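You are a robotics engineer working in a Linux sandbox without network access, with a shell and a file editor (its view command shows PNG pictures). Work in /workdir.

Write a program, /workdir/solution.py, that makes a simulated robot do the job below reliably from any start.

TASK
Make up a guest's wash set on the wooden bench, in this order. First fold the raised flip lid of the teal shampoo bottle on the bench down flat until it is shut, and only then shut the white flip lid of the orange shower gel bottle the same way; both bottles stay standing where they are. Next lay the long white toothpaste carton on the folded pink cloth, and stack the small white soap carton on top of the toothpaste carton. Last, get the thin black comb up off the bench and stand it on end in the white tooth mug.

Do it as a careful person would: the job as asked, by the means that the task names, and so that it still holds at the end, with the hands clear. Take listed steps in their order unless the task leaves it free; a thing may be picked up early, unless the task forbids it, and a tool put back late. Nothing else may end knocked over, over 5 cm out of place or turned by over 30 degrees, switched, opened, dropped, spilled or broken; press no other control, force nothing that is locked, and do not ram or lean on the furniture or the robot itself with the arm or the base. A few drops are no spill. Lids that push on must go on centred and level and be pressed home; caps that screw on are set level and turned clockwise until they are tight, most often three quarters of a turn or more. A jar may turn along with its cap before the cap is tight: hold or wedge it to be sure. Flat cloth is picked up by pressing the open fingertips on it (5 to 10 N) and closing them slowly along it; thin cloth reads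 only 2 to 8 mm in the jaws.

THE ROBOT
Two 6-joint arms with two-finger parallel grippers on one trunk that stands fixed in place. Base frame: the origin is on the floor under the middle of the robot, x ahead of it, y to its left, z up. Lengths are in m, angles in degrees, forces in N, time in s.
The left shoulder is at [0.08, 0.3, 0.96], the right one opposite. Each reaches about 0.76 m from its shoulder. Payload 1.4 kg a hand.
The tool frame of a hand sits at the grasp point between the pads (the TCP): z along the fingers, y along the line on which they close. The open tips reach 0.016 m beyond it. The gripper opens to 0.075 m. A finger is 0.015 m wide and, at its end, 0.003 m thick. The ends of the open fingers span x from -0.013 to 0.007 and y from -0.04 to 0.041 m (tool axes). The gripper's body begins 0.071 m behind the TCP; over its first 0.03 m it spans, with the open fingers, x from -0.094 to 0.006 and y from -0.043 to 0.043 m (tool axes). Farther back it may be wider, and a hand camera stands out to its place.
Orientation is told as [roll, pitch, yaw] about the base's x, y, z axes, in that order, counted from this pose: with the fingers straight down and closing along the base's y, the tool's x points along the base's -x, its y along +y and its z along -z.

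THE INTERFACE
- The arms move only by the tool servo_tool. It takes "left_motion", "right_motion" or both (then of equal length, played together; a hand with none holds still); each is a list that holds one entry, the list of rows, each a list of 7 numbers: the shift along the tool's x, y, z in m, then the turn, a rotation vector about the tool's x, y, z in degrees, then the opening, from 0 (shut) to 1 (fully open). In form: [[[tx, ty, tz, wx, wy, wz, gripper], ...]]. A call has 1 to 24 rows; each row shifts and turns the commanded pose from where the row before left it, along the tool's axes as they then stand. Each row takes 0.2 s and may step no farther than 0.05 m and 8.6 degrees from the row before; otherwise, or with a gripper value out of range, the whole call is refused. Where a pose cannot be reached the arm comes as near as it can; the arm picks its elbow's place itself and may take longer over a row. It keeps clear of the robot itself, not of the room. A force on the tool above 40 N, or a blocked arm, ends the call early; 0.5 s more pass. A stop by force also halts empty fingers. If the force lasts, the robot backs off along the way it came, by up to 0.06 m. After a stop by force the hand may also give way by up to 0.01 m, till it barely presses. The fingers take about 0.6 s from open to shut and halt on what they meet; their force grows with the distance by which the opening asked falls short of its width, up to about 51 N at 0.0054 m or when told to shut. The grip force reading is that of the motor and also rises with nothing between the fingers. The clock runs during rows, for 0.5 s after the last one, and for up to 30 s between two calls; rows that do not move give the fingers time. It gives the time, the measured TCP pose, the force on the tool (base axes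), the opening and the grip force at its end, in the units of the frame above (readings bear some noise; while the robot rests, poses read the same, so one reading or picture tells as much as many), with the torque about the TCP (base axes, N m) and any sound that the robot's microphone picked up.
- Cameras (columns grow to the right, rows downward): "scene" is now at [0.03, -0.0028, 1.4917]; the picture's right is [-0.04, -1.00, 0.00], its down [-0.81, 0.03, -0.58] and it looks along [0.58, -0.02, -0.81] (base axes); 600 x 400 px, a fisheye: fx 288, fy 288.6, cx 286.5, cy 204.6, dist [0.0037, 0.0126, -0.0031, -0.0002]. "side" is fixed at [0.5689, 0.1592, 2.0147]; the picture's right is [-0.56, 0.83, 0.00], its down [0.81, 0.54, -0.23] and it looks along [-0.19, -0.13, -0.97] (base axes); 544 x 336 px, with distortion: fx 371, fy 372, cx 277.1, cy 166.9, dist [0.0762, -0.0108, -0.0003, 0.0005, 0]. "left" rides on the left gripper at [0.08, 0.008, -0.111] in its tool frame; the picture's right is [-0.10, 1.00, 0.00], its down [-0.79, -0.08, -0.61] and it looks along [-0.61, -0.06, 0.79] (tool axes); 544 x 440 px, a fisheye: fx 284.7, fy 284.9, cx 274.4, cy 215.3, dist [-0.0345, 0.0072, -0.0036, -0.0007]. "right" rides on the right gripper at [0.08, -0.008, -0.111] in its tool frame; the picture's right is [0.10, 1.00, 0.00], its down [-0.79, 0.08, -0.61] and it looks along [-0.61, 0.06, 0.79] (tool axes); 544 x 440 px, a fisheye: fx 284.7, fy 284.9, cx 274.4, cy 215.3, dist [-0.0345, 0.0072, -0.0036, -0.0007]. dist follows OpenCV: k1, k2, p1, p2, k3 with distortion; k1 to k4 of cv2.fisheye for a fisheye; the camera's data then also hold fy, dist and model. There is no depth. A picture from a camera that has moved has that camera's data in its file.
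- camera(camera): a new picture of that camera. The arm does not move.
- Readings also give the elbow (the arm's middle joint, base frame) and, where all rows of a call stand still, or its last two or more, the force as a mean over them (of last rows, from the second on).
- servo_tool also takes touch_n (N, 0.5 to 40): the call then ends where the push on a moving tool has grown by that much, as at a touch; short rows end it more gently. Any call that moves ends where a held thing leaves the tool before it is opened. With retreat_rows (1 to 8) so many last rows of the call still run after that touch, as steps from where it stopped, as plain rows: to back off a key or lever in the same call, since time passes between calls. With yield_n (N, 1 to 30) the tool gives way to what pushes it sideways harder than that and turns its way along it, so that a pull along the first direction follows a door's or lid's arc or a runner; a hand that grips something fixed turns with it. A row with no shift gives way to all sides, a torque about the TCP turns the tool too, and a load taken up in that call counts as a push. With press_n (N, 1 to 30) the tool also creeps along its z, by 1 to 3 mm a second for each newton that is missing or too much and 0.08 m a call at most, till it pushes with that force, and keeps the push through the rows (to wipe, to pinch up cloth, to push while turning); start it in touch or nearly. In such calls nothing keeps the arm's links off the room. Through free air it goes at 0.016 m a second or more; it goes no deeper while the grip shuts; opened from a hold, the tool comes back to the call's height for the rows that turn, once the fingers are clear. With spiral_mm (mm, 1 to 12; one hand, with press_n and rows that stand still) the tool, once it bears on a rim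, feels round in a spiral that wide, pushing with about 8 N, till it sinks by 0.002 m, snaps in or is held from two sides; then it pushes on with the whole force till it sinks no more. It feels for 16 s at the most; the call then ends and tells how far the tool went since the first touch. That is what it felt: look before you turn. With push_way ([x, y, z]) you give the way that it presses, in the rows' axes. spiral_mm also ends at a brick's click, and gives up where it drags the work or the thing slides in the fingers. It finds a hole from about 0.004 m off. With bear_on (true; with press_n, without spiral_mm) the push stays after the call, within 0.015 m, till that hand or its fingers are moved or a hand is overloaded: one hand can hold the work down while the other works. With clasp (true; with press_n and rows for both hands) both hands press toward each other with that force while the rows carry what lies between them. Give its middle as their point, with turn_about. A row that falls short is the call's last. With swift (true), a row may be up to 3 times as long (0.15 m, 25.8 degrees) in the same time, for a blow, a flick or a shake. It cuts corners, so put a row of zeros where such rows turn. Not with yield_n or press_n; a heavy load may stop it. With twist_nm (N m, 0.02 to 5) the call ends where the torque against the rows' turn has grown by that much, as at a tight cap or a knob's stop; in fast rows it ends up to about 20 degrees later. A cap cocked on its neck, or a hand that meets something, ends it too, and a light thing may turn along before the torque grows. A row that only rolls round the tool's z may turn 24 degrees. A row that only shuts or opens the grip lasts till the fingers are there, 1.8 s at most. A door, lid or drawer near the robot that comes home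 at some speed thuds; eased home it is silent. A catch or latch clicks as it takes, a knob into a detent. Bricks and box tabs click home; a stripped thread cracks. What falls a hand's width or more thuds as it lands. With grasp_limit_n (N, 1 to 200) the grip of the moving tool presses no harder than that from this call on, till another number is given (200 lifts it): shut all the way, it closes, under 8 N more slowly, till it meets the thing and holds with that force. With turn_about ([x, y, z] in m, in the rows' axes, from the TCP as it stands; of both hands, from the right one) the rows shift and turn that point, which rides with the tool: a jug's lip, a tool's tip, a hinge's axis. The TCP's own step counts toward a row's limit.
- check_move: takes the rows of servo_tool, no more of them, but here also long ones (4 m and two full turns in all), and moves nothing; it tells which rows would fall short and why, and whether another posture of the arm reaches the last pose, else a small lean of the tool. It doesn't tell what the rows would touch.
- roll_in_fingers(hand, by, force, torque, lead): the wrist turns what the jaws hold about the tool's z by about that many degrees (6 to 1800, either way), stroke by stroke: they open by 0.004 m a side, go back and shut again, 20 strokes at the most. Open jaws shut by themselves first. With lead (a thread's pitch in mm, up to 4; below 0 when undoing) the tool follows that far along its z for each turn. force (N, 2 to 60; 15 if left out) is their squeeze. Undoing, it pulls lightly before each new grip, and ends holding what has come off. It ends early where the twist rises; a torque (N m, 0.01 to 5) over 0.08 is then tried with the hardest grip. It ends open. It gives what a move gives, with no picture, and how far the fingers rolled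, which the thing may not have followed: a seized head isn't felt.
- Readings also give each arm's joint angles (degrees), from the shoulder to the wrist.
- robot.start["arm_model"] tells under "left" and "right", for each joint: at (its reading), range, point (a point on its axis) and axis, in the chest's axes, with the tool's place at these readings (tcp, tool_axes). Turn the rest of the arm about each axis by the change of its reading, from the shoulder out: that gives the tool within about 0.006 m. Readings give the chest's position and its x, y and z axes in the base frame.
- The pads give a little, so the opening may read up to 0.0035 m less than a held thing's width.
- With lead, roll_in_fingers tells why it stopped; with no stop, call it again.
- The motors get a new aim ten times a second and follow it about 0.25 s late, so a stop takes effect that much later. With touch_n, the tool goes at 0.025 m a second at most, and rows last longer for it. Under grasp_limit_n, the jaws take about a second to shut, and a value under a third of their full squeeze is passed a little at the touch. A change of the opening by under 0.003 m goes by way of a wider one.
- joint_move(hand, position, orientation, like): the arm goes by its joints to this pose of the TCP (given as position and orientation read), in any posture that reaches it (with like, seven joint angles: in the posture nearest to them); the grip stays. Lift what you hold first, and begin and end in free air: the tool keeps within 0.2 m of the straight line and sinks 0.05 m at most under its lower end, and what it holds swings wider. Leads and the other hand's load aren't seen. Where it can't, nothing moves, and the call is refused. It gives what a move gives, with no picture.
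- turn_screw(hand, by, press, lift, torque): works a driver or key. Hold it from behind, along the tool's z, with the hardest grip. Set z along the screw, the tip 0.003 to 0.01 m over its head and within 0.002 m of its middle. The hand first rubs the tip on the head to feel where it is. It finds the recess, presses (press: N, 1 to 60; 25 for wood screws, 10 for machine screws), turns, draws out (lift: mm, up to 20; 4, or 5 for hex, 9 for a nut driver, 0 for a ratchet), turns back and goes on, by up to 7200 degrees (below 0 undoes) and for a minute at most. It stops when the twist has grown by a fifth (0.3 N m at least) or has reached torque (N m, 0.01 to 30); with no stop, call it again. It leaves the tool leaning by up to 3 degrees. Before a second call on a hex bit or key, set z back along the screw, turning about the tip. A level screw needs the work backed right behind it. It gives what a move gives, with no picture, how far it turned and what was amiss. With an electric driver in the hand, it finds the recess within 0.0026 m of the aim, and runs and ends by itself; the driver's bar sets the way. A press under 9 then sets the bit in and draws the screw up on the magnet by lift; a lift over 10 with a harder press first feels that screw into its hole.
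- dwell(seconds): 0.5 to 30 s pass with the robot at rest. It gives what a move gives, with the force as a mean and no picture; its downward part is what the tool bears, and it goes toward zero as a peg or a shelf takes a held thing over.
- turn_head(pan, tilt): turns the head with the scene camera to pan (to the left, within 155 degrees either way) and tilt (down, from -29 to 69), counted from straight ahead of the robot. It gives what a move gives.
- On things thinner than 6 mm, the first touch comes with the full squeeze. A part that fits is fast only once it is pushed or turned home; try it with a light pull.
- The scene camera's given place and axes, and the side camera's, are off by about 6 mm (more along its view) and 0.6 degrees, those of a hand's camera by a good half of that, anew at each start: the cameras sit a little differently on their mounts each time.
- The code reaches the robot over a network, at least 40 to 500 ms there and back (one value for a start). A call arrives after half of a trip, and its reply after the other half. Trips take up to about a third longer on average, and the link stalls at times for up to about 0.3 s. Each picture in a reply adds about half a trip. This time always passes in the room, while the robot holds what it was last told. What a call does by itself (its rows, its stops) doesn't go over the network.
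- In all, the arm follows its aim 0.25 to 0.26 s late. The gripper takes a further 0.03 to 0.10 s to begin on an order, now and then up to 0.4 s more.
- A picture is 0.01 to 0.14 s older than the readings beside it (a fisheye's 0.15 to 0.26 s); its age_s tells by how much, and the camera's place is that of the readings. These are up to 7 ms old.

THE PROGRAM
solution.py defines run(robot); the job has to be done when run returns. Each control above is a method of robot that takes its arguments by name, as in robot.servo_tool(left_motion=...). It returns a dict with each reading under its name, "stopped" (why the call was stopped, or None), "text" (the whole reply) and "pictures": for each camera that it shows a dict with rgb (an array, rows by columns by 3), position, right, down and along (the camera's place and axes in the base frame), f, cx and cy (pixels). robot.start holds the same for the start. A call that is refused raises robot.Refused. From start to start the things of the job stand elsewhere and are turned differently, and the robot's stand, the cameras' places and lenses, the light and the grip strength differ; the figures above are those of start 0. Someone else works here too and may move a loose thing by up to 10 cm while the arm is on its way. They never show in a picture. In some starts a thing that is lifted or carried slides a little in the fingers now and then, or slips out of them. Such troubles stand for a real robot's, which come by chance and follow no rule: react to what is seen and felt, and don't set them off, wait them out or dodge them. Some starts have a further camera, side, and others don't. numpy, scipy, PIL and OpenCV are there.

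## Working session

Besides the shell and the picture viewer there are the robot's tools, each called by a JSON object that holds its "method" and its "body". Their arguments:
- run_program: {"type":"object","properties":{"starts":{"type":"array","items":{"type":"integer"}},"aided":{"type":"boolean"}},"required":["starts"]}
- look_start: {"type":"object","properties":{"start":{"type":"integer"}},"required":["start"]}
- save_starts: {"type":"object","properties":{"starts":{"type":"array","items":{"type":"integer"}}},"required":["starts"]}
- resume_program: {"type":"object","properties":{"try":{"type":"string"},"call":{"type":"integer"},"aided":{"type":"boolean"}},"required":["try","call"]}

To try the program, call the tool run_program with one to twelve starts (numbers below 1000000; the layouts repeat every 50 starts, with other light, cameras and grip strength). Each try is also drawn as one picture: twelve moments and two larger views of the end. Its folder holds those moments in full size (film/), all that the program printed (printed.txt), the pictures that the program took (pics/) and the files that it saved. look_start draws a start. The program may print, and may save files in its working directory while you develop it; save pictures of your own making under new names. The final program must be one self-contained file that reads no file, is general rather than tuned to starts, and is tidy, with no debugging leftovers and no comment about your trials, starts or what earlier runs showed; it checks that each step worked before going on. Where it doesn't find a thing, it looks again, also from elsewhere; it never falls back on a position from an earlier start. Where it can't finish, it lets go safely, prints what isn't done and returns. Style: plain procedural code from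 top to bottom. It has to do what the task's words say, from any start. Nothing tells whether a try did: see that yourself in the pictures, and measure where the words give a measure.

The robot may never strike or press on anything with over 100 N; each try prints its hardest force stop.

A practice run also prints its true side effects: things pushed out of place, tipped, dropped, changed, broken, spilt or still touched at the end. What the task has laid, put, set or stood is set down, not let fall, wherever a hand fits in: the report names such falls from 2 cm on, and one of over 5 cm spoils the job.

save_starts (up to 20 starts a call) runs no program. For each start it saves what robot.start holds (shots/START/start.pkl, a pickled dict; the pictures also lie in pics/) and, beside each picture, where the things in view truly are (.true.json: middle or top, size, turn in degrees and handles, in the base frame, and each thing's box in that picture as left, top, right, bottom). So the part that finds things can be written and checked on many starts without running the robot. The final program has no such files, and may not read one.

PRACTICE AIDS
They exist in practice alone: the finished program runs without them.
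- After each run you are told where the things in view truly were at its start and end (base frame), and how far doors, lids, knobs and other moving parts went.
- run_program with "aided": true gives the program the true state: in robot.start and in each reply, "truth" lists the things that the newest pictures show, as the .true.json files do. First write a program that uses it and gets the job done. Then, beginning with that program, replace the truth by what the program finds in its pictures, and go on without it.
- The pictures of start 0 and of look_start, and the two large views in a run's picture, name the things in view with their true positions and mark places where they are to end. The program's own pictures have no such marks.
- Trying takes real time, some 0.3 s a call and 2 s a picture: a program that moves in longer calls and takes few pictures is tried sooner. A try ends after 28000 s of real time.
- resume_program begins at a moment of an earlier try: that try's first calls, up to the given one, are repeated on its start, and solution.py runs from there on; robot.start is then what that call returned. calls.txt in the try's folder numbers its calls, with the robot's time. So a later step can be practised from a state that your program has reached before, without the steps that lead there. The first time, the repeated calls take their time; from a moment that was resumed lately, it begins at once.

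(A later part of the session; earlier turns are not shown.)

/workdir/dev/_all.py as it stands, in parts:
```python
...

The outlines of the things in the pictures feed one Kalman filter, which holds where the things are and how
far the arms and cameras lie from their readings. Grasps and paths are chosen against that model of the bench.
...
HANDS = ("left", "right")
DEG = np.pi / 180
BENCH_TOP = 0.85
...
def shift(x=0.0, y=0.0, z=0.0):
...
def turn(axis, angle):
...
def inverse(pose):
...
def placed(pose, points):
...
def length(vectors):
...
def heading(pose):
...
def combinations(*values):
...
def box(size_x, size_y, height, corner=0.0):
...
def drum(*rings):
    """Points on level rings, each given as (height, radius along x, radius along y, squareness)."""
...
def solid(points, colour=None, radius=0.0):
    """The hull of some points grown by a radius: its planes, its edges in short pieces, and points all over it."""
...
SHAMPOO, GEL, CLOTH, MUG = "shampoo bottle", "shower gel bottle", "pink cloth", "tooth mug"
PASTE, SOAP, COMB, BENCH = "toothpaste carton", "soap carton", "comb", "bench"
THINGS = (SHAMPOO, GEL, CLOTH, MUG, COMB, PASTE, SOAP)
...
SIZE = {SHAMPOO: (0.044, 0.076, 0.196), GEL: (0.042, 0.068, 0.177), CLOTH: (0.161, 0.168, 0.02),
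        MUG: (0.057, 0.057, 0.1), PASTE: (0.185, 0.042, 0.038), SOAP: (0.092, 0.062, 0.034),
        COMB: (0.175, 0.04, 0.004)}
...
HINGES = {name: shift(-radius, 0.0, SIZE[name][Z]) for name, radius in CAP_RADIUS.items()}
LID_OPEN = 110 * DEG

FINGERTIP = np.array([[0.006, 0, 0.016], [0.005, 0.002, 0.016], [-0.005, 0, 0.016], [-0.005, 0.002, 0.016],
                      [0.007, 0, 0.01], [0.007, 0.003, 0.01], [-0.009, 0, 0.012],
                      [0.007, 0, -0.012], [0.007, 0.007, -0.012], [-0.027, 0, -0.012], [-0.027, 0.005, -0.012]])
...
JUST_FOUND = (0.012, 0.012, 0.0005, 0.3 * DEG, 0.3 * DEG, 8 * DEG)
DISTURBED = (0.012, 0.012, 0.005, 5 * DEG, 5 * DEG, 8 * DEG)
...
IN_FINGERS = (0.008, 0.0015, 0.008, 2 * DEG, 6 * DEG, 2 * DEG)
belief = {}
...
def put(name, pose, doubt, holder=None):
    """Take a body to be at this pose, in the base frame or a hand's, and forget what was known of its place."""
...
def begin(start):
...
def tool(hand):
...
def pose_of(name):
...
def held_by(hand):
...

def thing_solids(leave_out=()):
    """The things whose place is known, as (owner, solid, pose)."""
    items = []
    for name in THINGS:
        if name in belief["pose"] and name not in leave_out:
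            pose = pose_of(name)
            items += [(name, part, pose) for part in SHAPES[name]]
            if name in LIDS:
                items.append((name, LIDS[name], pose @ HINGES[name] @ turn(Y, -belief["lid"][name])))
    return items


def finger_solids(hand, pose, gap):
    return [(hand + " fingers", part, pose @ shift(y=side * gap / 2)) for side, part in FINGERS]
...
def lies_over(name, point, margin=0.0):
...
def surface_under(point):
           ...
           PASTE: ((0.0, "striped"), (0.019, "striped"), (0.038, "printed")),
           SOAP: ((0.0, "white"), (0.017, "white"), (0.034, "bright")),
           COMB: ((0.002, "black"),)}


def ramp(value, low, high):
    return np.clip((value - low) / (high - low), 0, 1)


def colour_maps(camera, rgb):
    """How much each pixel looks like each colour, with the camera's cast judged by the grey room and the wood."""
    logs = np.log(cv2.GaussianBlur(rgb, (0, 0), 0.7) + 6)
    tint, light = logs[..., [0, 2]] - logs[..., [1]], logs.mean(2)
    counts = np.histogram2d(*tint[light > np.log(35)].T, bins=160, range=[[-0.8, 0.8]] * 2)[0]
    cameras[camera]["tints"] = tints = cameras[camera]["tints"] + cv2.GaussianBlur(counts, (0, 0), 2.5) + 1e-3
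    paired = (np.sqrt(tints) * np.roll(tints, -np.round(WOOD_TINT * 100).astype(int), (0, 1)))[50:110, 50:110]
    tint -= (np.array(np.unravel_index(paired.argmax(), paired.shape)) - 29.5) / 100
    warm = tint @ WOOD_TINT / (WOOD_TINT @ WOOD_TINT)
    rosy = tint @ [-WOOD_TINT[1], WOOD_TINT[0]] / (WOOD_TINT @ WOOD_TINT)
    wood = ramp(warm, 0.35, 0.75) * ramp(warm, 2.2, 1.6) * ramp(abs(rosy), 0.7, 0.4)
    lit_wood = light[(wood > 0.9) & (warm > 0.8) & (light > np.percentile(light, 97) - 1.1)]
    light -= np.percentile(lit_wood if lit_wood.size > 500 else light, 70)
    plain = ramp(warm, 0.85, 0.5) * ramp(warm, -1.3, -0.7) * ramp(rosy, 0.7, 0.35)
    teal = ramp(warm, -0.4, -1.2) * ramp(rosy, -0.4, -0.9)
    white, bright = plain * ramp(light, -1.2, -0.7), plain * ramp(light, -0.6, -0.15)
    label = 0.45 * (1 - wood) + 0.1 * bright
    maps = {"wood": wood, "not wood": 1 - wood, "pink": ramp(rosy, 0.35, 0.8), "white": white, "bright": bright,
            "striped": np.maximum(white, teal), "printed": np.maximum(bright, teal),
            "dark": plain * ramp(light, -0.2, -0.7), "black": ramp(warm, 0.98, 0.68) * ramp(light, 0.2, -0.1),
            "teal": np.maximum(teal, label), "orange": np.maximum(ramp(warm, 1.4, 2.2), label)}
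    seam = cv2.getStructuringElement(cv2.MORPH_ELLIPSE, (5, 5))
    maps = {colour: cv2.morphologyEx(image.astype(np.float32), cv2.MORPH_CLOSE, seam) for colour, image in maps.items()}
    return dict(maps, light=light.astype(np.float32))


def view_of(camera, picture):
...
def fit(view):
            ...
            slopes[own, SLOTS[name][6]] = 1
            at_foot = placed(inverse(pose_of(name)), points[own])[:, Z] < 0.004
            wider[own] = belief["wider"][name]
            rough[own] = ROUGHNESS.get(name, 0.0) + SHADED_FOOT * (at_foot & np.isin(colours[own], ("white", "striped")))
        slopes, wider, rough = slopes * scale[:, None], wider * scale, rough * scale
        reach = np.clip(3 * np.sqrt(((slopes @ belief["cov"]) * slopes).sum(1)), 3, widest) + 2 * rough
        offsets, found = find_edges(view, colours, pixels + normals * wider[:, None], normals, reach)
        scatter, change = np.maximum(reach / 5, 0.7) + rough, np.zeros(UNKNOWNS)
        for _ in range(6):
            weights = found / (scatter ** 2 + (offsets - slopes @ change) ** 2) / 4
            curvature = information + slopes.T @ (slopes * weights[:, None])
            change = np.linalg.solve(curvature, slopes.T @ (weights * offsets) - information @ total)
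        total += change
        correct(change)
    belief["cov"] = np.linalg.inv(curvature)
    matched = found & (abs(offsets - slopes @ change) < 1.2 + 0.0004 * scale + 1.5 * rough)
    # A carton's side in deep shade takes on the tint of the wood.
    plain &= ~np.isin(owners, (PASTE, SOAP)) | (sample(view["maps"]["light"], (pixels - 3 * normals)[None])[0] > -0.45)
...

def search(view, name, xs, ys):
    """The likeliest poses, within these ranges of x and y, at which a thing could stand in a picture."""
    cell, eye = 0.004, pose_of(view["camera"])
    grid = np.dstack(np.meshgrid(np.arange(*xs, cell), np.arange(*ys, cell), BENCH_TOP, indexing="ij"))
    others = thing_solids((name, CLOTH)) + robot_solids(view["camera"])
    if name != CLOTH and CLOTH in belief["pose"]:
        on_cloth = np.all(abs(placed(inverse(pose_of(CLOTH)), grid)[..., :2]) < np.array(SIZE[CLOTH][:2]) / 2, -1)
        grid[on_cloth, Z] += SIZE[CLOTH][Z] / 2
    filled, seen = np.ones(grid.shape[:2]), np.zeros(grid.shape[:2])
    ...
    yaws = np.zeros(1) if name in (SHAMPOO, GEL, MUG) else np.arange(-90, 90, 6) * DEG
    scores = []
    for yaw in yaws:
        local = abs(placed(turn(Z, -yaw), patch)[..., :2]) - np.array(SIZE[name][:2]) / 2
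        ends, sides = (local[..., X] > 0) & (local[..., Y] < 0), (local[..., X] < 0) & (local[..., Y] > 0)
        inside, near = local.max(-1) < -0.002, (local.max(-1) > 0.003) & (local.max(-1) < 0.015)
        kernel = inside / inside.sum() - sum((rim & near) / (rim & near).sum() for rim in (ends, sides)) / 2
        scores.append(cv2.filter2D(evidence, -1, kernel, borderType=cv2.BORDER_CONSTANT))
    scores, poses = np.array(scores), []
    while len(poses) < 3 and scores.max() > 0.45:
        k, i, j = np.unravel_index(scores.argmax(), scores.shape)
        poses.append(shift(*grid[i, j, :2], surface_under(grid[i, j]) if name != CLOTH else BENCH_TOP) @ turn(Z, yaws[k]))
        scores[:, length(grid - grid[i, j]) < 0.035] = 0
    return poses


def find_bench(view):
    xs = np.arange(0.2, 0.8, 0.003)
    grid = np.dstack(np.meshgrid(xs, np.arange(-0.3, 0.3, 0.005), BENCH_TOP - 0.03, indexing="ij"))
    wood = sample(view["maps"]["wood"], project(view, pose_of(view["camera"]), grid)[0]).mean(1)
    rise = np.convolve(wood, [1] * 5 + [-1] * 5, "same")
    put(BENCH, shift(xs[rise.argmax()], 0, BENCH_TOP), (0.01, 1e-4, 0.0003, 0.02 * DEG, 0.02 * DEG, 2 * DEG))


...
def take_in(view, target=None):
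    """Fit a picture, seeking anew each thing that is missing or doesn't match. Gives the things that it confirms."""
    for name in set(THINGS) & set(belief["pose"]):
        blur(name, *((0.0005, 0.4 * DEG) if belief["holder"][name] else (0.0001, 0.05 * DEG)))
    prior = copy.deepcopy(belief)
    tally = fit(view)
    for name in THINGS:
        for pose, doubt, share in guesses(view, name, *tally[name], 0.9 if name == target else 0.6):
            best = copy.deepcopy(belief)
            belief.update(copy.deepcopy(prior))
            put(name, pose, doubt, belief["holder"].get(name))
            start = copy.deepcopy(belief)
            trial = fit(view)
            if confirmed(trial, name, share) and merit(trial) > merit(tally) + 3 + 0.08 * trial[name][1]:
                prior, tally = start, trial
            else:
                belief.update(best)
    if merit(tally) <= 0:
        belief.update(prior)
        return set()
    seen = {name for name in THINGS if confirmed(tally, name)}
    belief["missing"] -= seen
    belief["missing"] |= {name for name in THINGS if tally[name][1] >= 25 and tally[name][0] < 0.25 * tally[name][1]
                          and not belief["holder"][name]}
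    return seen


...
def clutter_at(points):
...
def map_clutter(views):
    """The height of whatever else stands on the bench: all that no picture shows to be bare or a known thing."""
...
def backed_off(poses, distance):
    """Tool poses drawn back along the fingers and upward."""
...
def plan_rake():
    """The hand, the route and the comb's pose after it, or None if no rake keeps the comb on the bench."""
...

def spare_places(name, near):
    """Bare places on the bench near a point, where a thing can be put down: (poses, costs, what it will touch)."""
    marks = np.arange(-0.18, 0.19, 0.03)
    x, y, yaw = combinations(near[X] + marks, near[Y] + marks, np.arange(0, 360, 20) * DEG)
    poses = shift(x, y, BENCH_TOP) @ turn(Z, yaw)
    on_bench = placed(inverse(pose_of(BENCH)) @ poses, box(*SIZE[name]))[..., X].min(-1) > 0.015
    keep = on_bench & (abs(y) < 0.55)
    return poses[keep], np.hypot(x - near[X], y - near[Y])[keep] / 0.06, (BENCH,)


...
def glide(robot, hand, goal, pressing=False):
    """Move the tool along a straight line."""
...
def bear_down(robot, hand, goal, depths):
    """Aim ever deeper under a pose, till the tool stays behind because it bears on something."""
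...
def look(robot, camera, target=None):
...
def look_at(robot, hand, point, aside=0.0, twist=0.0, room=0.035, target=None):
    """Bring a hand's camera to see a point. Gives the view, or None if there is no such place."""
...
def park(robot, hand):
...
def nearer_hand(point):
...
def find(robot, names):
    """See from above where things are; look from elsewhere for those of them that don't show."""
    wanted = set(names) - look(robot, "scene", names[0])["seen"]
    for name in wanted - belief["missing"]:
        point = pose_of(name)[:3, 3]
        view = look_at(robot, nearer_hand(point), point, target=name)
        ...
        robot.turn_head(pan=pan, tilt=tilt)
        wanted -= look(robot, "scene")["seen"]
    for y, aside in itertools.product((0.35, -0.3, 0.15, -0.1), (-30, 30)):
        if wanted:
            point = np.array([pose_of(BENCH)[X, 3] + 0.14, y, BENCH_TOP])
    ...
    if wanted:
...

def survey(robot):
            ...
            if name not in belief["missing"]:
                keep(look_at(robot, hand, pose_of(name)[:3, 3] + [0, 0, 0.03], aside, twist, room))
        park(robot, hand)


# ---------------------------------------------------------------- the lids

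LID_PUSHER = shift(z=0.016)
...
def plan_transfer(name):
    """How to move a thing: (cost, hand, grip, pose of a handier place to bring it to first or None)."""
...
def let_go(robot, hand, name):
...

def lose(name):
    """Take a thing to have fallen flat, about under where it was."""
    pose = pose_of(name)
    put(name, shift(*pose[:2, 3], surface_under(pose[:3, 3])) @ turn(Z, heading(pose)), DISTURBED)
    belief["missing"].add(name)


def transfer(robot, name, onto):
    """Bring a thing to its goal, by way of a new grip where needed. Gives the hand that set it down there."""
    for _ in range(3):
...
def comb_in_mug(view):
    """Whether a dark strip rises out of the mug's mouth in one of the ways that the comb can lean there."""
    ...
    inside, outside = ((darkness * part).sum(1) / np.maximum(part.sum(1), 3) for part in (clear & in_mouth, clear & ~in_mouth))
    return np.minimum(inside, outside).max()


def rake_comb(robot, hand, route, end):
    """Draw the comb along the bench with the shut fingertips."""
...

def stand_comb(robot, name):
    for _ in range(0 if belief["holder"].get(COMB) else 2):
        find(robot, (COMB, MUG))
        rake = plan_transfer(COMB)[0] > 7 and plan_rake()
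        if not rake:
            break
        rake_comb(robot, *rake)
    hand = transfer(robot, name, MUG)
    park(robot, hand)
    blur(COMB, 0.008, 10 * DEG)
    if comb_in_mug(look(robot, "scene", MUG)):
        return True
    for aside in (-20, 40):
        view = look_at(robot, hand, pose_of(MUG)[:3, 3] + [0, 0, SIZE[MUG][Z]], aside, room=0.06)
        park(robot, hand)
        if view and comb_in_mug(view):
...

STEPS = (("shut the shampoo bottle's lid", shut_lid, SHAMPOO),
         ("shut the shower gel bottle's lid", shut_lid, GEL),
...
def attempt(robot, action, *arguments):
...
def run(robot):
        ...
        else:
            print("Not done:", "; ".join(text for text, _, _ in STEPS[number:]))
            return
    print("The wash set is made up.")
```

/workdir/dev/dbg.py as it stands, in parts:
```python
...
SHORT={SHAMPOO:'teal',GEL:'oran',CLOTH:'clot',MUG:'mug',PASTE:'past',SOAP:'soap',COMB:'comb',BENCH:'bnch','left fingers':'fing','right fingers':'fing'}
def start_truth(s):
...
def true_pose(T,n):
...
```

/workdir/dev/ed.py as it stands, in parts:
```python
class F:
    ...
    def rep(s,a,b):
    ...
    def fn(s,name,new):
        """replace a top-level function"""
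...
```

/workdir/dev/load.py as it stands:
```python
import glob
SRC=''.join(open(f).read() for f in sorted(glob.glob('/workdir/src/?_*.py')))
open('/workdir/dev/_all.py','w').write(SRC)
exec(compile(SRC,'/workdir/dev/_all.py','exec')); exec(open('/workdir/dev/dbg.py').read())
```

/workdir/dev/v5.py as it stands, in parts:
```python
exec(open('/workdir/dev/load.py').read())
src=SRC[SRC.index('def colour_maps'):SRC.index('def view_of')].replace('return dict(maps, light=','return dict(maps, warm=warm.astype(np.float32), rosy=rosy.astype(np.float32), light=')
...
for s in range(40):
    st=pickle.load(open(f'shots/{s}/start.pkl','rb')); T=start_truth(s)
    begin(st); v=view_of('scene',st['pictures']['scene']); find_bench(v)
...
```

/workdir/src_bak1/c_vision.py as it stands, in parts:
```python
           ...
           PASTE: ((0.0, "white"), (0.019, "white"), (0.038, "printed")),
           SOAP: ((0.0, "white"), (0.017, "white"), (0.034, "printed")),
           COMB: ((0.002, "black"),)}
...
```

```bash
cd /workdir && export OPENBLAS_NUM_THREADS=1; cp -r src src_bak3; cat > /tmp/e.py <<'E'
exec(open('/workdir/dev/ed.py').read())
c=F('c')
c.rep('''    plain = ramp(warm, 0.85, 0.5) * ramp(warm, -1.3, -0.7) * ramp(rosy, 0.7, 0.35)
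''','''    green = ramp(rosy - 0.8 * np.minimum(warm, 0), -0.45, -0.8)
    plain = ramp(warm, 0.85, 0.5) * ramp(warm, -1.3, -0.7) * ramp(rosy, 0.7, 0.35) * (1 - green)
''')
c.rep('"printed": np.maximum(bright, teal),','"printed": np.maximum(bright * ramp(warm, 0.5, 0.3), teal),')
c.rep('(0.034, "bright")),','(0.034, "printed")),')
c.fn('guesses','''
def guesses(view, name, matched, expected, wanted):
    """Other poses worth trying for a thing, each as (pose, doubt, the share of its outline that has to match)."""
    if belief["holder"].get(name):
        slides = SLIDES if matched < 0.75 * expected else SLIDES[:1]
        return [(slide @ belief["pose"][name], IN_FINGERS, 0.5) for slide in slides if expected >= 10]
    doubt = DISTURBED if name in belief["handled"] else JUST_FOUND
    edge = pose_of(BENCH)[X, 3]
    if name in belief["missing"]:
        same, found = [], search(view, name, (edge - 0.05, edge + WITHIN_REACH), (-0.62, 0.62))
    elif matched < max(0.9 * expected, 12) if wanted else expected >= 15 and matched < 0.6 * expected:
        x, y = pose_of(name)[:2, 3]
        same = [(pose_of(name), doubt, 0.6)] if expected >= 15 else []
        found = search(view, name, (x - 0.2, min(x + 0.2, edge + WITHIN_REACH + 0.05)), (y - 0.2, y + 0.2))
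    else:
        return []
    taken = [name in belief["holder"] and clutter_at(pose[:3, 3]) > 0 for pose in found]
    return same + [(pose, doubt, 0.85 if on_clutter else 0.65) for pose, on_clutter in zip(found, taken)]
''')
c.rep('*tally[name], 0.9 if name == target else 0.6)','*tally[name], name == target)')
c.rep('''           COMB: ((0.002, "black"),)}
''','''           COMB: ((0.002, "black"),)}
WITHIN_REACH = 0.45

# Ways in which a thing can have slid between the pads, in the tool's frame.
SLIDES = [shift(), shift(x=-0.015), shift(x=0.015), shift(z=0.015), *turn(Y, np.array([-36, -18, 18, 36]) * DEG)]
''')
a=F('a')
a.rep('''LID_OPEN = 110 * DEG
''','''LID_OPEN = 110 * DEG
# All that the comb can take up over the mug's mouth, whichever way it leans.
COMB_SWAY = solid(drum((0.1, 0.03, 0.03, 2), (0.18, 0.058, 0.058, 2)))
''')
b=F('b')
b.rep('''belief["lid"][name])))
    return items
''','''belief["lid"][name])))
    if comb_may_be_in_mug() and COMB not in leave_out:
        items.append((COMB, COMB_SWAY, pose_of(MUG)))
    return items
''')
b.rep('''def thing_solids(''','''def comb_may_be_in_mug():
    return COMB in belief["handled"] and COMB not in belief["pose"]


def thing_solids(''')
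d=F('d')
d.fn('spare_places','''
def spare_places(name, near):
    """Places on the bench where a thing might be put down, the cheapest near a point: (poses, costs, what it will touch)."""
    x, y, yaw = combinations(pose_of(BENCH)[X, 3] + np.arange(0.04, 0.32, 0.03), np.arange(-0.54, 0.55, 0.03),
                             np.arange(0, 360, 20) * DEG)
    poses = shift(x, y, BENCH_TOP) @ turn(Z, yaw)
    on_bench = placed(inverse(pose_of(BENCH)) @ poses, box(*SIZE[name]))[..., X].min(-1) > 0.015
    return poses[on_bench], np.hypot(x - near[X], y - near[Y])[on_bench] / 0.06, (BENCH,)
''')
f=F('f')
f.fn('lose','''
def lose(name):
    """Take a thing to have fallen flat about under where it was; the comb, if that was the mug, may stand in it."""
    pose = pose_of(name)
    put(name, shift(*pose[:2, 3], surface_under(pose[:3, 3])) @ turn(Z, heading(pose)), DISTURBED)
    belief["missing"].add(name)
    if name == COMB and lies_over(MUG, pose[:3, 3], 0.03):
        del belief["pose"][COMB]
''')
f.rep('''    return np.minimum(inside, outside).max()
''','''    return np.minimum(inside, outside).max() > (0.6 if view["camera"] in HANDS else 0.4)


def comb_stands(robot):
    """Whether the comb shows in the mug, from above or else from nearer."""
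    mouth = pose_of(MUG)[:3, 3] + [0, 0, SIZE[MUG][Z]]
    hand = nearer_hand(mouth)
    for aside in (None, -20, 40):
        view = look(robot, "scene", MUG) if aside is None else look_at(robot, hand, mouth, aside, target=MUG)
        belief["pose"].pop(COMB, None)
        belief["missing"].add(COMB)
        park(robot, hand)
        if view and comb_in_mug(view):
            return True
    return False
''')
f.fn('stand_comb','''
def stand_comb(robot, name):
    if comb_may_be_in_mug() and comb_stands(robot):
        return True
    for _ in range(0 if belief["holder"].get(COMB) else 2):
        find(robot, (COMB, MUG))
        rake = plan_transfer(COMB)[0] > 7 and plan_rake()
        if not rake:
            break
        rake_comb(robot, *rake)
    hand = transfer(robot, name, MUG)
    lose(COMB)
    park(robot, hand)
    return comb_stands(robot)
''')
f.rep('''        look(robot, "scene")
        look(robot, hand)
        if belief["missing"]''','''        look(robot, "scene", places()[2][0])
        look(robot, hand)
        if belief["missing"]''')
f.rep('''STEPS = (''','''def give_up_hold(robot, hand):
    """Lower what is still held till something bears it, and let go."""
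    start = tool(hand)
    bear_down(robot, hand, start, np.arange(0.005, start[Z, 3] - BENCH_TOP + 0.01, 0.005))
    let_go(robot, hand, held_by(hand))
    glide(robot, hand, backed_off(tool(hand), 0.05))


STEPS = (''')
f.rep('''        for _ in range(6):
            if attempt''','''        for _ in range(10):
            if attempt''')
f.rep('''        else:
            print("Not done:"''','''        else:
            for hand in filter(held_by, HANDS):
                attempt(robot, give_up_hold, hand)
            print("Not done:"''')
e=F('e')
e.rep('''aside, twist, room))
        park(robot, hand)
''','''aside, twist, room))
        park(robot, hand)
    if belief["missing"]:
        find(robot, sorted(belief["missing"]))
        map_clutter(views)
''')
E
python /tmp/e.py; python dev/u1.py $(seq 0 39) | cut -c1-170
```

```text
0 1.8s teal 52/55[11 -0] oran 58/65[10 0] clot 25/28[13 4] mug 34/36[16 0] comb 26/27[11 0] past -- soap 31/36[10 -1] bench 12
1 1.9s teal 59/60[24 1] oran 61/71[25 4] clot 37/37[33 0] mug -- comb 32/37[24 -0] past 17/18[37 3] soap 27/27[24 -1] bench 21
2 1.9s teal 56/57[5 1] oran 61/69[5 -0] clot 29/31[8 -0] mug 36/36[7 0] comb 36/37[6 0] past -- soap 35/36[8 0] bench 2
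3 1.6s teal 57/57[6 0] oran -- clot 37/38[13 -2] mug -- comb 27/27[7 -1] past -- soap 34/34[9 -2] bench 9
4 1.9s teal 51/57[7 -1] oran 57/64[5 1] clot 36/38[8 1] mug -- comb -- past 29/32[8 -2] soap 36/36[5 0] bench 5
5 1.9s teal 58/60[15 2] oran 61/67[14 -0] clot 36/38[18 0] mug 34/36[13 0] comb 37/37[14 0] past -- soap 20/21[14 1] bench 14
6 2.0s teal 53/63[16 2] oran 60/70[15 0] clot 38/38[16 2] mug 21/21[22 0] comb 31/31[14 -1] past -- soap 33/33[12 0] bench 12
7 2.0s teal 58/62[6 -0] oran 55/62[4 -0] clot 37/38[3 0] mug 24/25[10 0] comb 37/37[6 -0] past -- soap 37/37[5 1] bench 7
8 1.9s teal 55/58[16 1] oran 57/64[15 -0] clot 35/37[17 1] mug 25/33[21 0] comb 23/23[13 1] past -- soap 33/33[12 2] bench 13
9 2.0s teal 56/57[13 0] oran 58/66[12 0] clot 31/31[7 0] mug -- comb 37/37[11 0] past 27/36[16 -0] soap 33/34[7 1] bench 11
10 1.8s teal 58/61[9 1] oran 65/71[9 -1] clot 37/38[13 -1] mug -- comb 29/31[8 -0] past -- soap 28/28[10 -0] bench 4
11 1.9s teal 55/56[4 -0] oran 57/70[5 1] clot 35/37[5 0] mug -- comb 36/36[4 1] past -- soap 35/35[7 1] bench 0
12 1.8s teal 58/59[20 1] oran 65/68[20 0] clot 37/37[25 0] mug -- comb 37/37[20 -1] past -- soap 35/35[20 0] bench 19
13 2.0s teal 55/60[13 1] oran 60/66[11 -0] clot 33/35[14 -0] mug -- comb 37/37[12 1] past -- soap 29/30[11 1] bench 12
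14 1.8s teal 53/55[17 2] oran 55/64[15 0] clot 16/17[18 1] mug 16/26[23 0] comb 37/37[15 1] past -- soap 28/28[17 0] bench 13
15 1.9s teal 50/55[3 1] oran 53/71[1 -0] clot 36/37[4 -0] mug -- comb 37/37[2 0] past -- soap 31/32[5 1] bench -2
16 2.0s teal 61/62[3 0] oran 59/65[1 1] clot 34/38[2 -1] mug -- comb 30/30[3 1] past -- soap 30/35[1 -0] bench 4
17 2.1s teal 54/55[4 -0] oran 58/65[4 -0] clot 30/31[10 -1] mug 34/36[8 0] comb 33/34[3 -1] past -- soap 27/31[5 -0] bench 4
18 2.0s teal 53/58[7 -0] oran 57/66[6 -0] clot 37/38[4 1] mug 20/20[12 0] comb 36/37[6 -0] past -- soap 32/35[5 -1] bench 0
19 2.0s teal 58/60[6 1] oran 59/68[5 0] clot 31/31[8 0] mug -- comb 34/36[6 1] past -- soap 37/37[6 1] bench 4
20 2.0s teal 54/56[16 2] oran 58/69[14 -3] clot 26/31[11 0] mug 32/35[15 0] comb 21/21[12 0] past -- soap 32/34[10 1] bench 11
21 1.9s teal 58/59[12 1] oran 59/66[11 2] clot 36/38[12 -1] mug 11/16[16 0] comb 26/26[11 0] past -- soap 31/32[9 1] bench 11
22 2.0s teal 54/58[12 0] oran 55/66[13 0] clot 33/37[12 -0] mug 18/19[12 0] comb 36/37[13 1] past -- soap 21/22[11 -1] bench -11
23 1.8s teal 50/59[4 1] oran 57/66[3 -1] clot 36/38[6 0] mug -- comb 21/21[3 -0] past -- soap 34/34[4 0] bench 4
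24 2.1s teal 52/56[16 0] oran 60/71[15 -6] clot 36/37[14 2] mug 22/25[25 0] comb 32/37[13 -1] past -- soap 32/33[12 0] bench 13
25 2.1s teal 59/62[10 0] oran 58/69[10 0] clot 26/31[15 -0] mug 20/21[8 0] comb 32/37[9 0] past -- soap 36/36[11 1] bench -2
26 2.0s teal 57/58[6 2] oran 61/67[7 1] clot 37/37[16 1] mug 29/29[7 0] comb 26/31[6 1] past -- soap 34/34[10 1] bench 5
27 2.2s teal 51/61[11 1] oran 56/65[10 -1] clot 35/38[15 -1] mug 20/23[22 0] comb 29/33[11 0] past -- soap 30/36[10 -1] bench 12
28 2.0s teal 57/58[21 0] oran 60/67[20 0] clot 35/35[26 4] mug -- comb 35/37[21 -0] past -- soap 36/36[19 -1] bench 20
29 2.2s teal 50/58[8 1] oran 59/66[7 1] clot 21/23[11 0] mug 24/29[8 0] comb 34/35[8 -0] past -- soap 35/35[7 -1] bench 5
30 1.9s teal 57/62[10 0] oran -- clot 36/37[8 2] mug 30/36[9 0] comb 24/24[9 -1] past -- soap 35/35[9 1] bench 4
31 2.1s teal 58/62[11 2] oran 59/66[10 1] clot 30/31[12 1] mug -- comb 37/37[12 0] past -- soap 35/35[10 2] bench 7
32 2.3s teal 48/59[7 0] oran 58/66[6 -1] clot 34/38[9 1] mug 22/23[14 0] comb 37/37[7 0] past -- soap 35/35[6 1] bench 8
33 2.0s teal 58/58[5 0] oran 58/66[3 1] clot 36/37[6 -0] mug 17/20[1 0] comb 36/37[4 -0] past -- soap 36/36[3 1] bench 4
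34 1.8s teal 53/57[13 -1] oran -- clot 37/38[9 0] mug -- comb 37/37[13 1] past -- soap 21/22[9 1] bench 13
35 2.1s teal 54/56[10 1] oran 60/69[10 3] clot 34/37[19 -0] mug -- comb 37/37[10 -1] past 12/15[772 -46] soap 32/36[15 1] bench 10
36 2.0s teal 59/62[8 -0] oran 54/64[6 1] clot 36/38[2 2] mug -- comb 33/35[7 -0] past -- soap 35/36[5 -0] bench 0
37 2.1s teal 60/63[22 2] oran 60/70[22 1] clot 36/38[25 3] mug -- comb 35/35[20 0] past -- soap 33/34[19 -1] bench 20
38 2.2s teal 55/58[6 0] oran 56/69[7 -1] clot 33/35[6 2] mug -- comb 31/37[6 -0] past -- soap 34/34[7 0] bench -2
39 2.0s teal 45/59[10 2] oran 62/65[9 1] clot 34/38[4 1] mug -- comb 24/27[10 -1] past -- soap 33/33[8 -0] bench -5
```

```bash
cd /workdir && export OPENBLAS_NUM_THREADS=1; (python dev/u6.py $(seq 0 19) > /tmp/a.txt &  python dev/u6.py $(seq 20 39) > /tmp/b.txt; wait); cat /tmp/a.txt /tmp/b.txt | grep -v '^{' | sed -E 's/\| [lr]-?[0-9]+,[0-9]+ //; s/ roll-?0//g' | cut -c1-260; python dev/u1.py 35 3 30 34
```

```text
0 8s r-0,70 | past l x0 yaw-0 lean28 c0.1+0.4 n0 111 | soap l x0 yaw180 lean28 c0.3+0.5 n0 121 | comb r x60 yaw-0 lean-25 c0.9+0.0 n0 131
1 9s r-0,70 | past l x-45 yaw-0 lean48 c2.5+1.4 n2 111 | soap l x30 yaw180 lean48 c3.5+4.6 n2 121 | RAKE cinf | comb r x60 yaw-12 lean-15 c1.9+0.0 n0 131
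2 5s r-0,70 | past l x15 yaw180 lean48 c1.4+0.8 n0 121 | soap l x0 yaw180 lean42 c2.8+2.8 n1 121 | comb r x60 yaw-0 lean-32 c1.1+1.6 n0 121
3 4s r-0,70 | past l x-30 yaw-0 lean42 c1.3+0.7 n0 121 | soap l x30 yaw180 roll8 lean42 c7.6+0.6 n0 121 | comb r x60 yaw-0 lean-32 c0.3+0.0 n0 221
4 9s r-0,70 | past l x15 yaw180 lean35 c0.5+0.4 n0 121 | soap l x10 yaw180 lean48 c2.6+0.0 n0 121 | comb r x-60 yaw180 lean-25 c0.0+0.0 n0 121
5 19s r-0,70 | past l x0 yaw180 lean28 c0.1+0.7 n0 111 | soap l x-10 yaw-0 lean28 c1.5+0.0 n0 121 | RAKE c28.7 | comb l x-60 yaw168 lean-32 c3.1+1.6 n0 122
6 7s r-0,70 | past l x0 yaw-0 lean35 c0.4+0.4 n0 111 | soap l x10 yaw180 lean35 c0.6+0.1 n0 121 | comb r x-76 yaw-168 lean-32 c5.3+0.6 n0 121
7 8s r-0,70 | past l x0 yaw180 roll-8 lean28 c2.2+0.7 n0 121 | soap l x0 yaw180 lean28 c0.1+0.0 n0 121 | comb r x76 yaw-0 lean-25 c1.4+0.0 n0 121
8 9s r-0,70 | past l x-15 yaw-0 lean35 c0.5+0.7 n0 121 | soap l x0 yaw180 lean42 c0.8+0.0 n0 121 | comb r x-68 yaw168 lean-32 c4.0+0.0 n0 121
9 5s r-0,70 | past l x45 yaw168 lean48 c4.3+0.8 n0 121 | soap l x0 yaw180 lean42 c2.8+2.8 n1 121 | comb r x76 yaw-0 lean-32 c2.6+0.0 n0 221
10 5s r-0,70 | past l x15 yaw180 lean35 c0.5+0.6 n0 121 | soap l x0 yaw180 lean42 c0.8+0.1 n0 121 | comb r x-60 yaw180 lean-25 c0.0+0.0 n0 131
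11 11s r-0,70 | past l x45 yaw180 lean48 c2.5+1.0 n0 111 | soap l x30 yaw180 lean48 c4.5+2.8 n1 121 | comb l x60 yaw180 lean35 c0.4+0.2 n0 121 STOP(0.55 0.12 100) | comb l x50 yaw-0 lean-5 c4.2+5.3 n0 122
12 5s r-0,70 | past l x30 yaw-168 roll24 lean48 c10.7+1.0 n0 121 | soap l x20 yaw180 lean48 c2.9+2.2 n1 121 | comb r x-76 yaw168 lean-25 c3.7+0.0 n0 221
13 7s r-0,70 | past l x0 yaw180 lean28 c0.1+0.7 n0 121 | soap l x0 yaw180 lean28 c2.0+0.7 n0 121 | comb r x-60 yaw180 lean-32 c0.4+0.0 n0 121
14 6s r-0,70 | past l x-15 yaw-0 lean28 c0.2+0.7 n0 121 | soap l x0 yaw180 lean35 c0.4+0.0 n0 121 | comb r x60 yaw-0 lean-32 c0.6+0.0 n0 121
15 7s r-0,70 | past l x45 yaw180 lean48 c3.2+0.5 n0 121 | soap l x20 yaw180 lean48 c2.9+3.2 n1 121 | comb r x68 yaw-12 lean-25 c7.3+0.0 n0 231
16 9s r-0,70 | past l x0 yaw-0 lean28 c0.1+0.7 n0 111 | soap l x0 yaw180 lean35 c0.4+0.0 n0 121 | comb r x-60 yaw180 lean5 c1.9+0.0 n0 221
17 12s r-0,70 | past l x-15 yaw-0 lean28 c0.2+0.7 n0 111 | soap l x0 yaw180 lean35 c0.4+0.0 n0 121 | comb r x-60 yaw-0 lean25 c0.2+0.0 n0 231
18 7s r-0,70 | past l x0 yaw-0 lean35 c0.4+0.7 n0 121 | soap l x0 yaw-0 lean42 c0.8+0.0 n0 121 | comb r x-60 yaw180 lean-32 c0.4+0.0 n0 121
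19 7s r-0,70 | past l x0 yaw-0 lean28 c0.1+0.8 n0 121 | soap l x0 yaw180 lean35 c0.9+0.0 n0 121 | comb r x-60 yaw180 lean-32 c2.1+0.0 n0 121
20 7s r-0,70 | past l x15 yaw180 lean48 c1.4+0.8 n0 121 | soap l x0 yaw180 lean42 c2.8+2.8 n1 121 | comb l x76 yaw-12 lean-15 c8.4+2.1 n0 122
21 13s r-0,70 | past l x0 yaw180 lean28 c0.8+0.4 n0 121 | soap l x0 yaw180 lean28 c0.1+0.1 n0 121 | comb r x68 yaw180 lean25 c1.5+1.4 n0 231
22 7s r-0,70 | past l x0 yaw168 roll-8 lean42 c6.1+0.7 n0 121 | soap l x10 yaw180 lean42 c1.0+0.1 n0 121 | comb r x-68 yaw180 lean-25 c1.5+0.0 n0 221
23 8s r-0,70 | past l x0 yaw180 lean35 c0.4+0.7 n0 111 | soap l x10 yaw180 lean35 c0.6+0.1 n0 121 | comb r x-60 yaw180 lean-25 c0.0+0.0 n0 121
24 4s r-0,70 | past l x-45 yaw-12 roll-24 lean42 c10.7+0.7 n0 121 | soap l x20 yaw180 lean48 c2.4+0.7 n0 121 | comb r x-60 yaw180 lean-15 c0.9+0.0 n0 121
25 18s r-0,70 | past l x0 yaw-0 lean28 c0.1+0.8 n0 121 | soap l x0 yaw180 lean35 c0.9+0.0 n0 121 | RAKE c43.0 | comb r x60 yaw-0 lean-32 c0.7+0.0 n0 121
26 5s r-0,70 | past l x-45 yaw-0 lean48 c2.5+1.6 n2 121 | soap l x30 yaw180 lean48 c4.5+2.8 n1 121 | comb r x-60 yaw168 lean-15 c3.3+0.0 n0 121
27 7s r-0,70 | past l x15 yaw180 lean35 c0.5+0.8 n0 121 | soap l x0 yaw180 lean42 c0.9+0.2 n0 121 | comb r x60 yaw-0 lean-25 c0.0+0.0 n0 121
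28 5s r-0,70 | past l x15 yaw156 lean48 c5.2+0.7 n0 121 | soap l x30 yaw180 lean48 c4.7+0.2 n0 121 | comb r x-60 yaw168 lean-15 c3.5+0.0 n0 221
29 9s r-0,70 | past l x-15 yaw-0 lean28 c0.2+0.9 n0 121 | soap l x0 yaw180 lean35 c0.9+0.0 n0 121 | comb r x-76 yaw-168 lean-32 c3.7+0.3 n0 121
30 7s r-0,70 | past l x15 yaw180 lean35 c0.5+0.4 n0 121 | soap l x10 yaw180 lean28 c2.5+0.6 n0 121 | comb r x60 yaw-0 lean-32 c1.0+0.0 n0 121
31 14s r-0,70 | past l x0 yaw-0 lean28 c0.1+0.8 n0 121 | soap l x0 yaw180 lean35 c0.9+0.0 n0 121 | comb r x68 yaw-0 lean15 c5.1+2.0 n0 231
32 9s r-0,70 | past l x0 yaw-0 lean28 c0.1+0.7 n0 121 | soap l x10 yaw180 lean28 c4.3+0.2 n0 121 | comb r x-60 yaw180 lean-32 c0.4+0.2 n0 131
33 15s r-0,70 | past l x-30 yaw-0 lean48 c1.8+0.5 n0 121 | soap l x10 yaw180 lean48 c1.9+1.8 n1 121 | comb r x76 yaw-0 lean-25 c3.8+0.0 n0 231
34 6s r-0,70 | past l x0 yaw180 lean28 c0.1+0.7 n0 121 | soap l x-10 yaw-0 lean35 c2.0+0.0 n0 121 | comb r x68 yaw-0 lean-32 c0.8+0.0 n0 121
35 5s r-0,70 | past l x-45 yaw-0 lean48 c2.5+1.3 n0 111 | soap l x-30 yaw-0 lean48 c3.5+4.0 n2 121 | comb r x-68 yaw180 lean-25 c0.7+0.0 n0 221
36 17s r-0,70 | past l x0 yaw-0 lean20 c0.0+0.6 n0 121 | soap l x10 yaw180 lean20 c2.3+0.4 n0 121 | comb r x-60 yaw180 lean-25 c0.1+0.0 n0 121
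37 7s r-0,70 | past l x15 yaw180 lean28 c0.2+0.6 n0 121 | soap l x0 yaw-0 lean35 c0.4+0.0 n0 121 | comb r x-68 yaw180 lean-32 c0.9+0.0 n0 221
38 7s r-0,70 | past l x15 yaw-168 lean48 c3.9+1.3 n0 121 | soap l x30 yaw180 lean48 c7.2+0.5 n0 121 | comb r x-60 yaw168 lean-15 c2.8+0.0 n0 131
39 11s r-0,70 | past l x15 yaw180 lean28 c0.2+0.7 n0 111 | soap l x0 yaw180 lean35 c0.4+0.0 n0 121 | comb r x60 yaw-0 lean-25 c0.0+0.0 n0 121
35 2.5s teal 54/56[10 1] oran 60/69[10 3] clot 34/37[19 -0] mug -- comb 37/37[10 -1] past 12/15[772 -46] soap 32/36[15 1] bench 10
3 2.1s teal 57/57[6 0] oran -- clot 37/38[13 -2] mug -- comb 27/27[7 -1] past -- soap 34/34[9 -2] bench 9
30 2.2s teal 57/62[10 0] oran -- clot 36/37[8 2] mug 30/36[9 0] comb 24/24[9 -1] past -- soap 35/35[9 1] bench 4
34 2.1s teal 53/57[13 -1] oran -- clot 37/38[9 0] mug -- comb 37/37[13 1] past -- soap 21/22[9 1] bench 13
```

View /workdir/view/a.png

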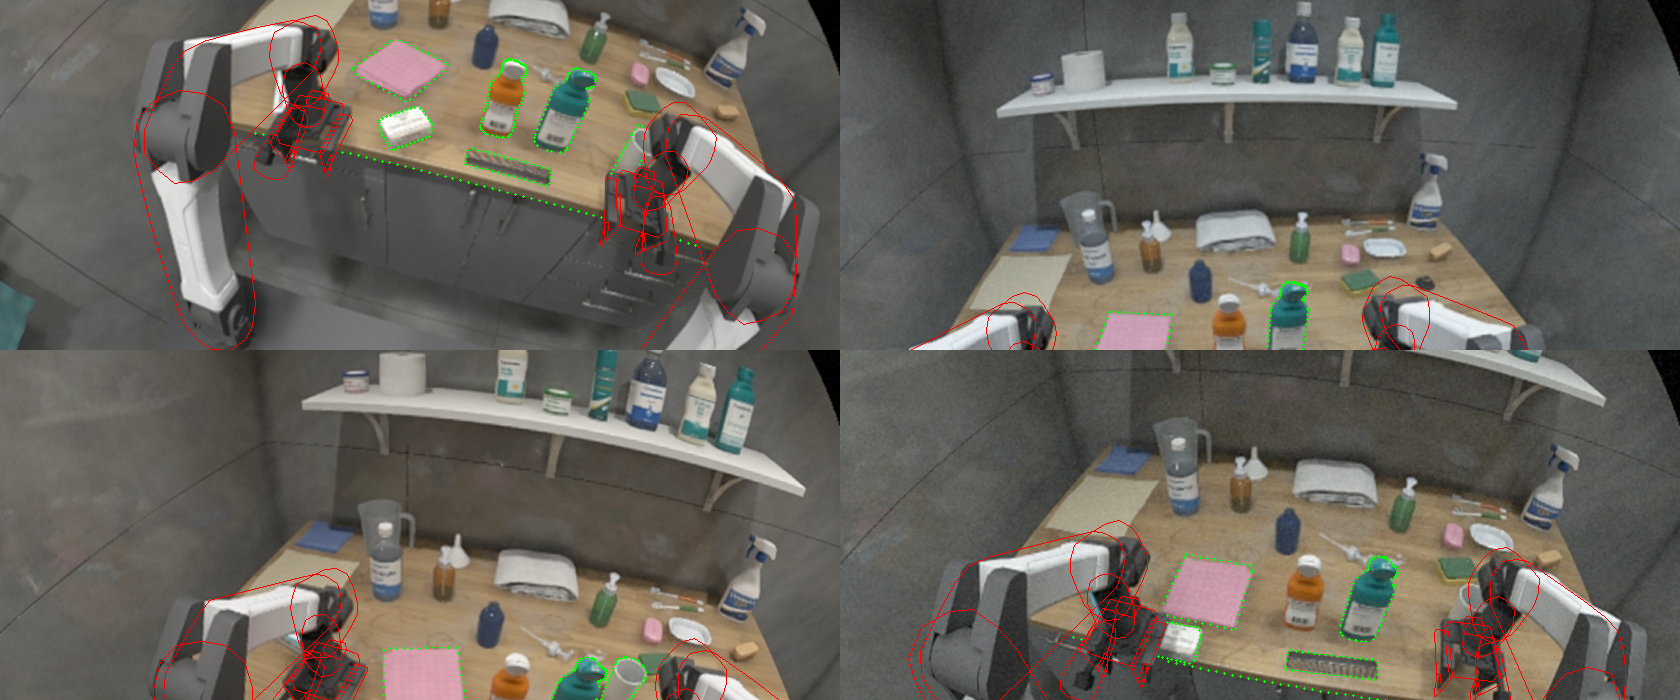

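```bash
cd /workdir && export OPENBLAS_NUM_THREADS=1; cat > dev/v6.py <<'E'
exec(open('/workdir/dev/load.py').read())
src=SRC[SRC.index('def search'):SRC.index('def find_bench')].replace('scores, poses = np.array(scores), []','scores, poses = np.array(scores), []; LAST[name]=(scores.max(0).copy(),grid)')
LAST={}; exec(src); R={n:[] for n in THINGS}
for s in map(int,sys.argv[1:]):
    st=pickle.load(open(f'shots/{s}/start.pkl','rb')); T=start_truth(s)
    begin(st); v=view_of('scene',st['pictures']['scene']); find_bench(v); take_in(v); o=[]
    for n in THINGS:
        sc,g=LAST[n]; d=length((g-true_pose(T,n)[:3,3])[...,:2]); o.append('%s %.2f/%.2f%s'%(SHORT[n],sc[d<.04].max(),sc[d>.1].max(),'*' if n in belief['missing'] else ' '))
    print('%2d'%s,' '.join(o))
E
python dev/v6.py $(seq 0 39)
```

```text
 0 teal 0.54/0.35  oran 0.49/0.34  clot 0.71/0.23  mug 0.89/0.32  comb 0.81/0.51  past 0.20/0.42* soap 0.79/0.34 
 1 teal 0.71/0.32  oran 0.60/0.41  clot 0.95/0.29  mug 0.11/0.46* comb 0.58/0.48  past 0.50/0.41  soap 0.86/0.34 
 2 teal 0.63/0.35  oran 0.46/0.33  clot 0.95/0.24  mug 0.76/0.37  comb 0.79/0.46  past 0.32/0.40* soap 0.84/0.37 
 3 teal 0.52/0.33  oran 0.41/0.34* clot 0.95/0.25  mug 0.12/0.35* comb 0.74/0.47  past 0.18/0.40* soap 0.83/0.34 
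 4 teal 0.59/0.35  oran 0.46/0.31  clot 0.96/0.28  mug 0.25/0.47* comb 0.44/0.49* past 0.72/0.41  soap 0.85/0.37 
 5 teal 0.60/0.33  oran 0.54/0.33  clot 0.94/0.23  mug 0.78/0.35  comb 0.76/0.54  past 0.16/0.35* soap 0.50/0.35 
 6 teal 0.59/0.34  oran 0.53/0.32  clot 0.95/0.28  mug 0.47/0.36  comb 0.73/0.47  past 0.25/0.40* soap 0.84/0.34 
 7 teal 0.60/0.34  oran 0.50/0.33  clot 0.89/0.29  mug 0.59/0.36  comb 0.85/0.50  past 0.16/0.43* soap 0.97/0.35 
 8 teal 0.58/0.34  oran 0.50/0.33  clot 0.94/0.28  mug 0.72/0.35  comb 0.72/0.48  past 0.20/0.39* soap 0.84/0.34 
 9 teal 0.65/0.34  oran 0.56/0.32  clot 0.95/0.25  mug 0.12/0.55* comb 0.76/0.51  past 0.72/0.40  soap 0.84/0.35 
10 teal 0.68/0.34  oran 0.62/0.35  clot 0.96/0.29  mug 0.14/0.33* comb 0.73/0.49  past 0.23/0.41* soap 0.73/0.37 
11 teal 0.62/0.51  oran 0.52/0.35  clot 0.92/0.23  mug 0.41/0.41* comb 0.80/0.48  past 0.26/0.44* soap 0.81/0.50 
12 teal 0.64/0.34  oran 0.55/0.33  clot 0.93/0.27  mug 0.05/0.34* comb 0.73/0.46  past 0.28/0.40* soap 0.85/0.56 
13 teal 0.57/0.33  oran 0.50/0.34  clot 0.91/0.28  mug 0.44/0.33* comb 0.86/0.48  past 0.21/0.49* soap 0.85/0.53 
14 teal 0.59/0.37  oran 0.53/0.36  clot 0.45/0.24  mug 0.58/0.31  comb 0.83/0.54  past 0.28/0.45* soap 0.70/0.34 
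15 teal 0.76/0.35  oran 0.62/0.33  clot 0.95/0.22  mug 0.12/0.35* comb 0.77/0.44  past 0.23/0.40* soap 0.84/0.34 
16 teal 0.60/0.35  oran 0.51/0.34  clot 0.91/0.27  mug 0.13/0.40* comb 0.77/0.50  past 0.32/0.41* soap 0.90/0.34 
17 teal 0.66/0.34  oran 0.53/0.34  clot 0.83/0.24  mug 0.82/0.35  comb 0.78/0.53  past 0.29/0.46* soap 0.79/0.34 
18 teal 0.61/0.34  oran 0.51/0.33  clot 0.95/0.28  mug 0.48/0.61  comb 0.87/0.49  past 0.23/0.40* soap 0.90/0.36 
19 teal 0.62/0.33  oran 0.52/0.33  clot 0.89/0.28  mug 0.43/0.35* comb 0.79/0.49  past 0.22/0.59* soap 0.86/0.50 
20 teal 0.64/0.36  oran 0.54/0.33  clot 0.94/0.24  mug 0.69/0.40  comb 0.71/0.53  past 0.70/0.40* soap 0.84/0.59 
21 teal 0.62/0.38  oran 0.48/0.33  clot 0.94/0.29  mug 0.51/0.30  comb 0.72/0.49  past 0.25/0.41* soap 0.82/0.36 
22 teal 0.61/0.36  oran 0.52/0.33  clot 0.92/0.24  mug 0.56/0.36  comb 0.86/0.50  past 0.22/0.37* soap 0.66/0.35 
23 teal 0.55/0.34  oran 0.50/0.33  clot 0.95/0.28  mug 0.39/0.36* comb 0.80/0.49  past 0.23/0.40* soap 0.83/0.42 
24 teal 0.74/0.39  oran 0.62/0.37  clot 0.94/0.22  mug 0.55/0.34  comb 0.75/0.46  past 0.45/0.43* soap 0.85/0.73 
25 teal 0.55/0.34  oran 0.50/0.32  clot 0.92/0.27  mug 0.50/0.36  comb 0.71/0.50  past 0.26/0.40* soap 0.84/0.34 
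26 teal 0.65/0.34  oran 0.56/0.32  clot 0.93/0.25  mug 0.69/0.36  comb 0.63/0.46  past 0.16/0.41* soap 0.85/0.34 
27 teal 0.60/0.40  oran 0.46/0.34  clot 0.94/0.28  mug 0.46/0.34  comb 0.76/0.48  past 0.20/0.47* soap 0.85/0.34 
28 teal 0.66/0.34  oran 0.55/0.33  clot 0.95/0.23  mug 0.20/0.35* comb 0.82/0.47  past 0.24/0.40* soap 0.84/0.36 
29 teal 0.57/0.31  oran 0.50/0.31  clot 0.73/0.28  mug 0.72/0.34  comb 0.80/0.48  past 0.13/0.46* soap 0.72/0.34 
30 teal 0.57/0.36  oran 0.45/0.32* clot 0.96/0.28  mug 0.74/0.35  comb 0.73/0.49  past 0.18/0.40* soap 0.83/0.34 
31 teal 0.63/0.34  oran 0.48/0.34  clot 0.91/0.28  mug 0.35/0.34* comb 0.79/0.47  past 0.19/0.40* soap 0.85/0.45 
32 teal 0.59/0.36  oran 0.47/0.32  clot 0.95/0.27  mug 0.48/0.35  comb 0.86/0.49  past 0.40/0.41* soap 0.85/0.51 
33 teal 0.60/0.34  oran 0.49/0.33  clot 0.97/0.24  mug 0.52/0.37  comb 0.72/0.53  past 0.21/0.40* soap 0.84/0.34 
34 teal 0.58/0.33  oran 0.44/0.34* clot 0.94/0.28  mug 0.24/0.40* comb 0.88/0.47  past 0.14/0.35* soap 0.50/0.35 
35 teal 0.71/0.33  oran 0.57/0.35  clot 0.95/0.22  mug 0.34/0.38* comb 0.83/0.45  past 0.18/0.48  soap 0.96/0.36 
36 teal 0.69/0.33  oran 0.50/0.33  clot 0.96/0.27  mug 0.29/0.36* comb 0.68/0.48  past 0.18/0.41* soap 0.86/0.38 
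37 teal 0.67/0.33  oran 0.58/0.33  clot 0.93/0.29  mug 0.26/0.39* comb 0.79/0.48  past 0.31/0.43* soap 0.83/0.38 
38 teal 0.63/0.35  oran 0.54/0.34  clot 0.95/0.25  mug 0.12/0.48* comb 0.63/0.49  past 0.43/0.41* soap 0.85/0.68 
39 teal 0.64/0.39  oran 0.52/0.41  clot 0.94/0.27  mug 0.25/0.38* comb 0.63/0.50  past 0.24/0.41* soap 0.85/0.37 
```

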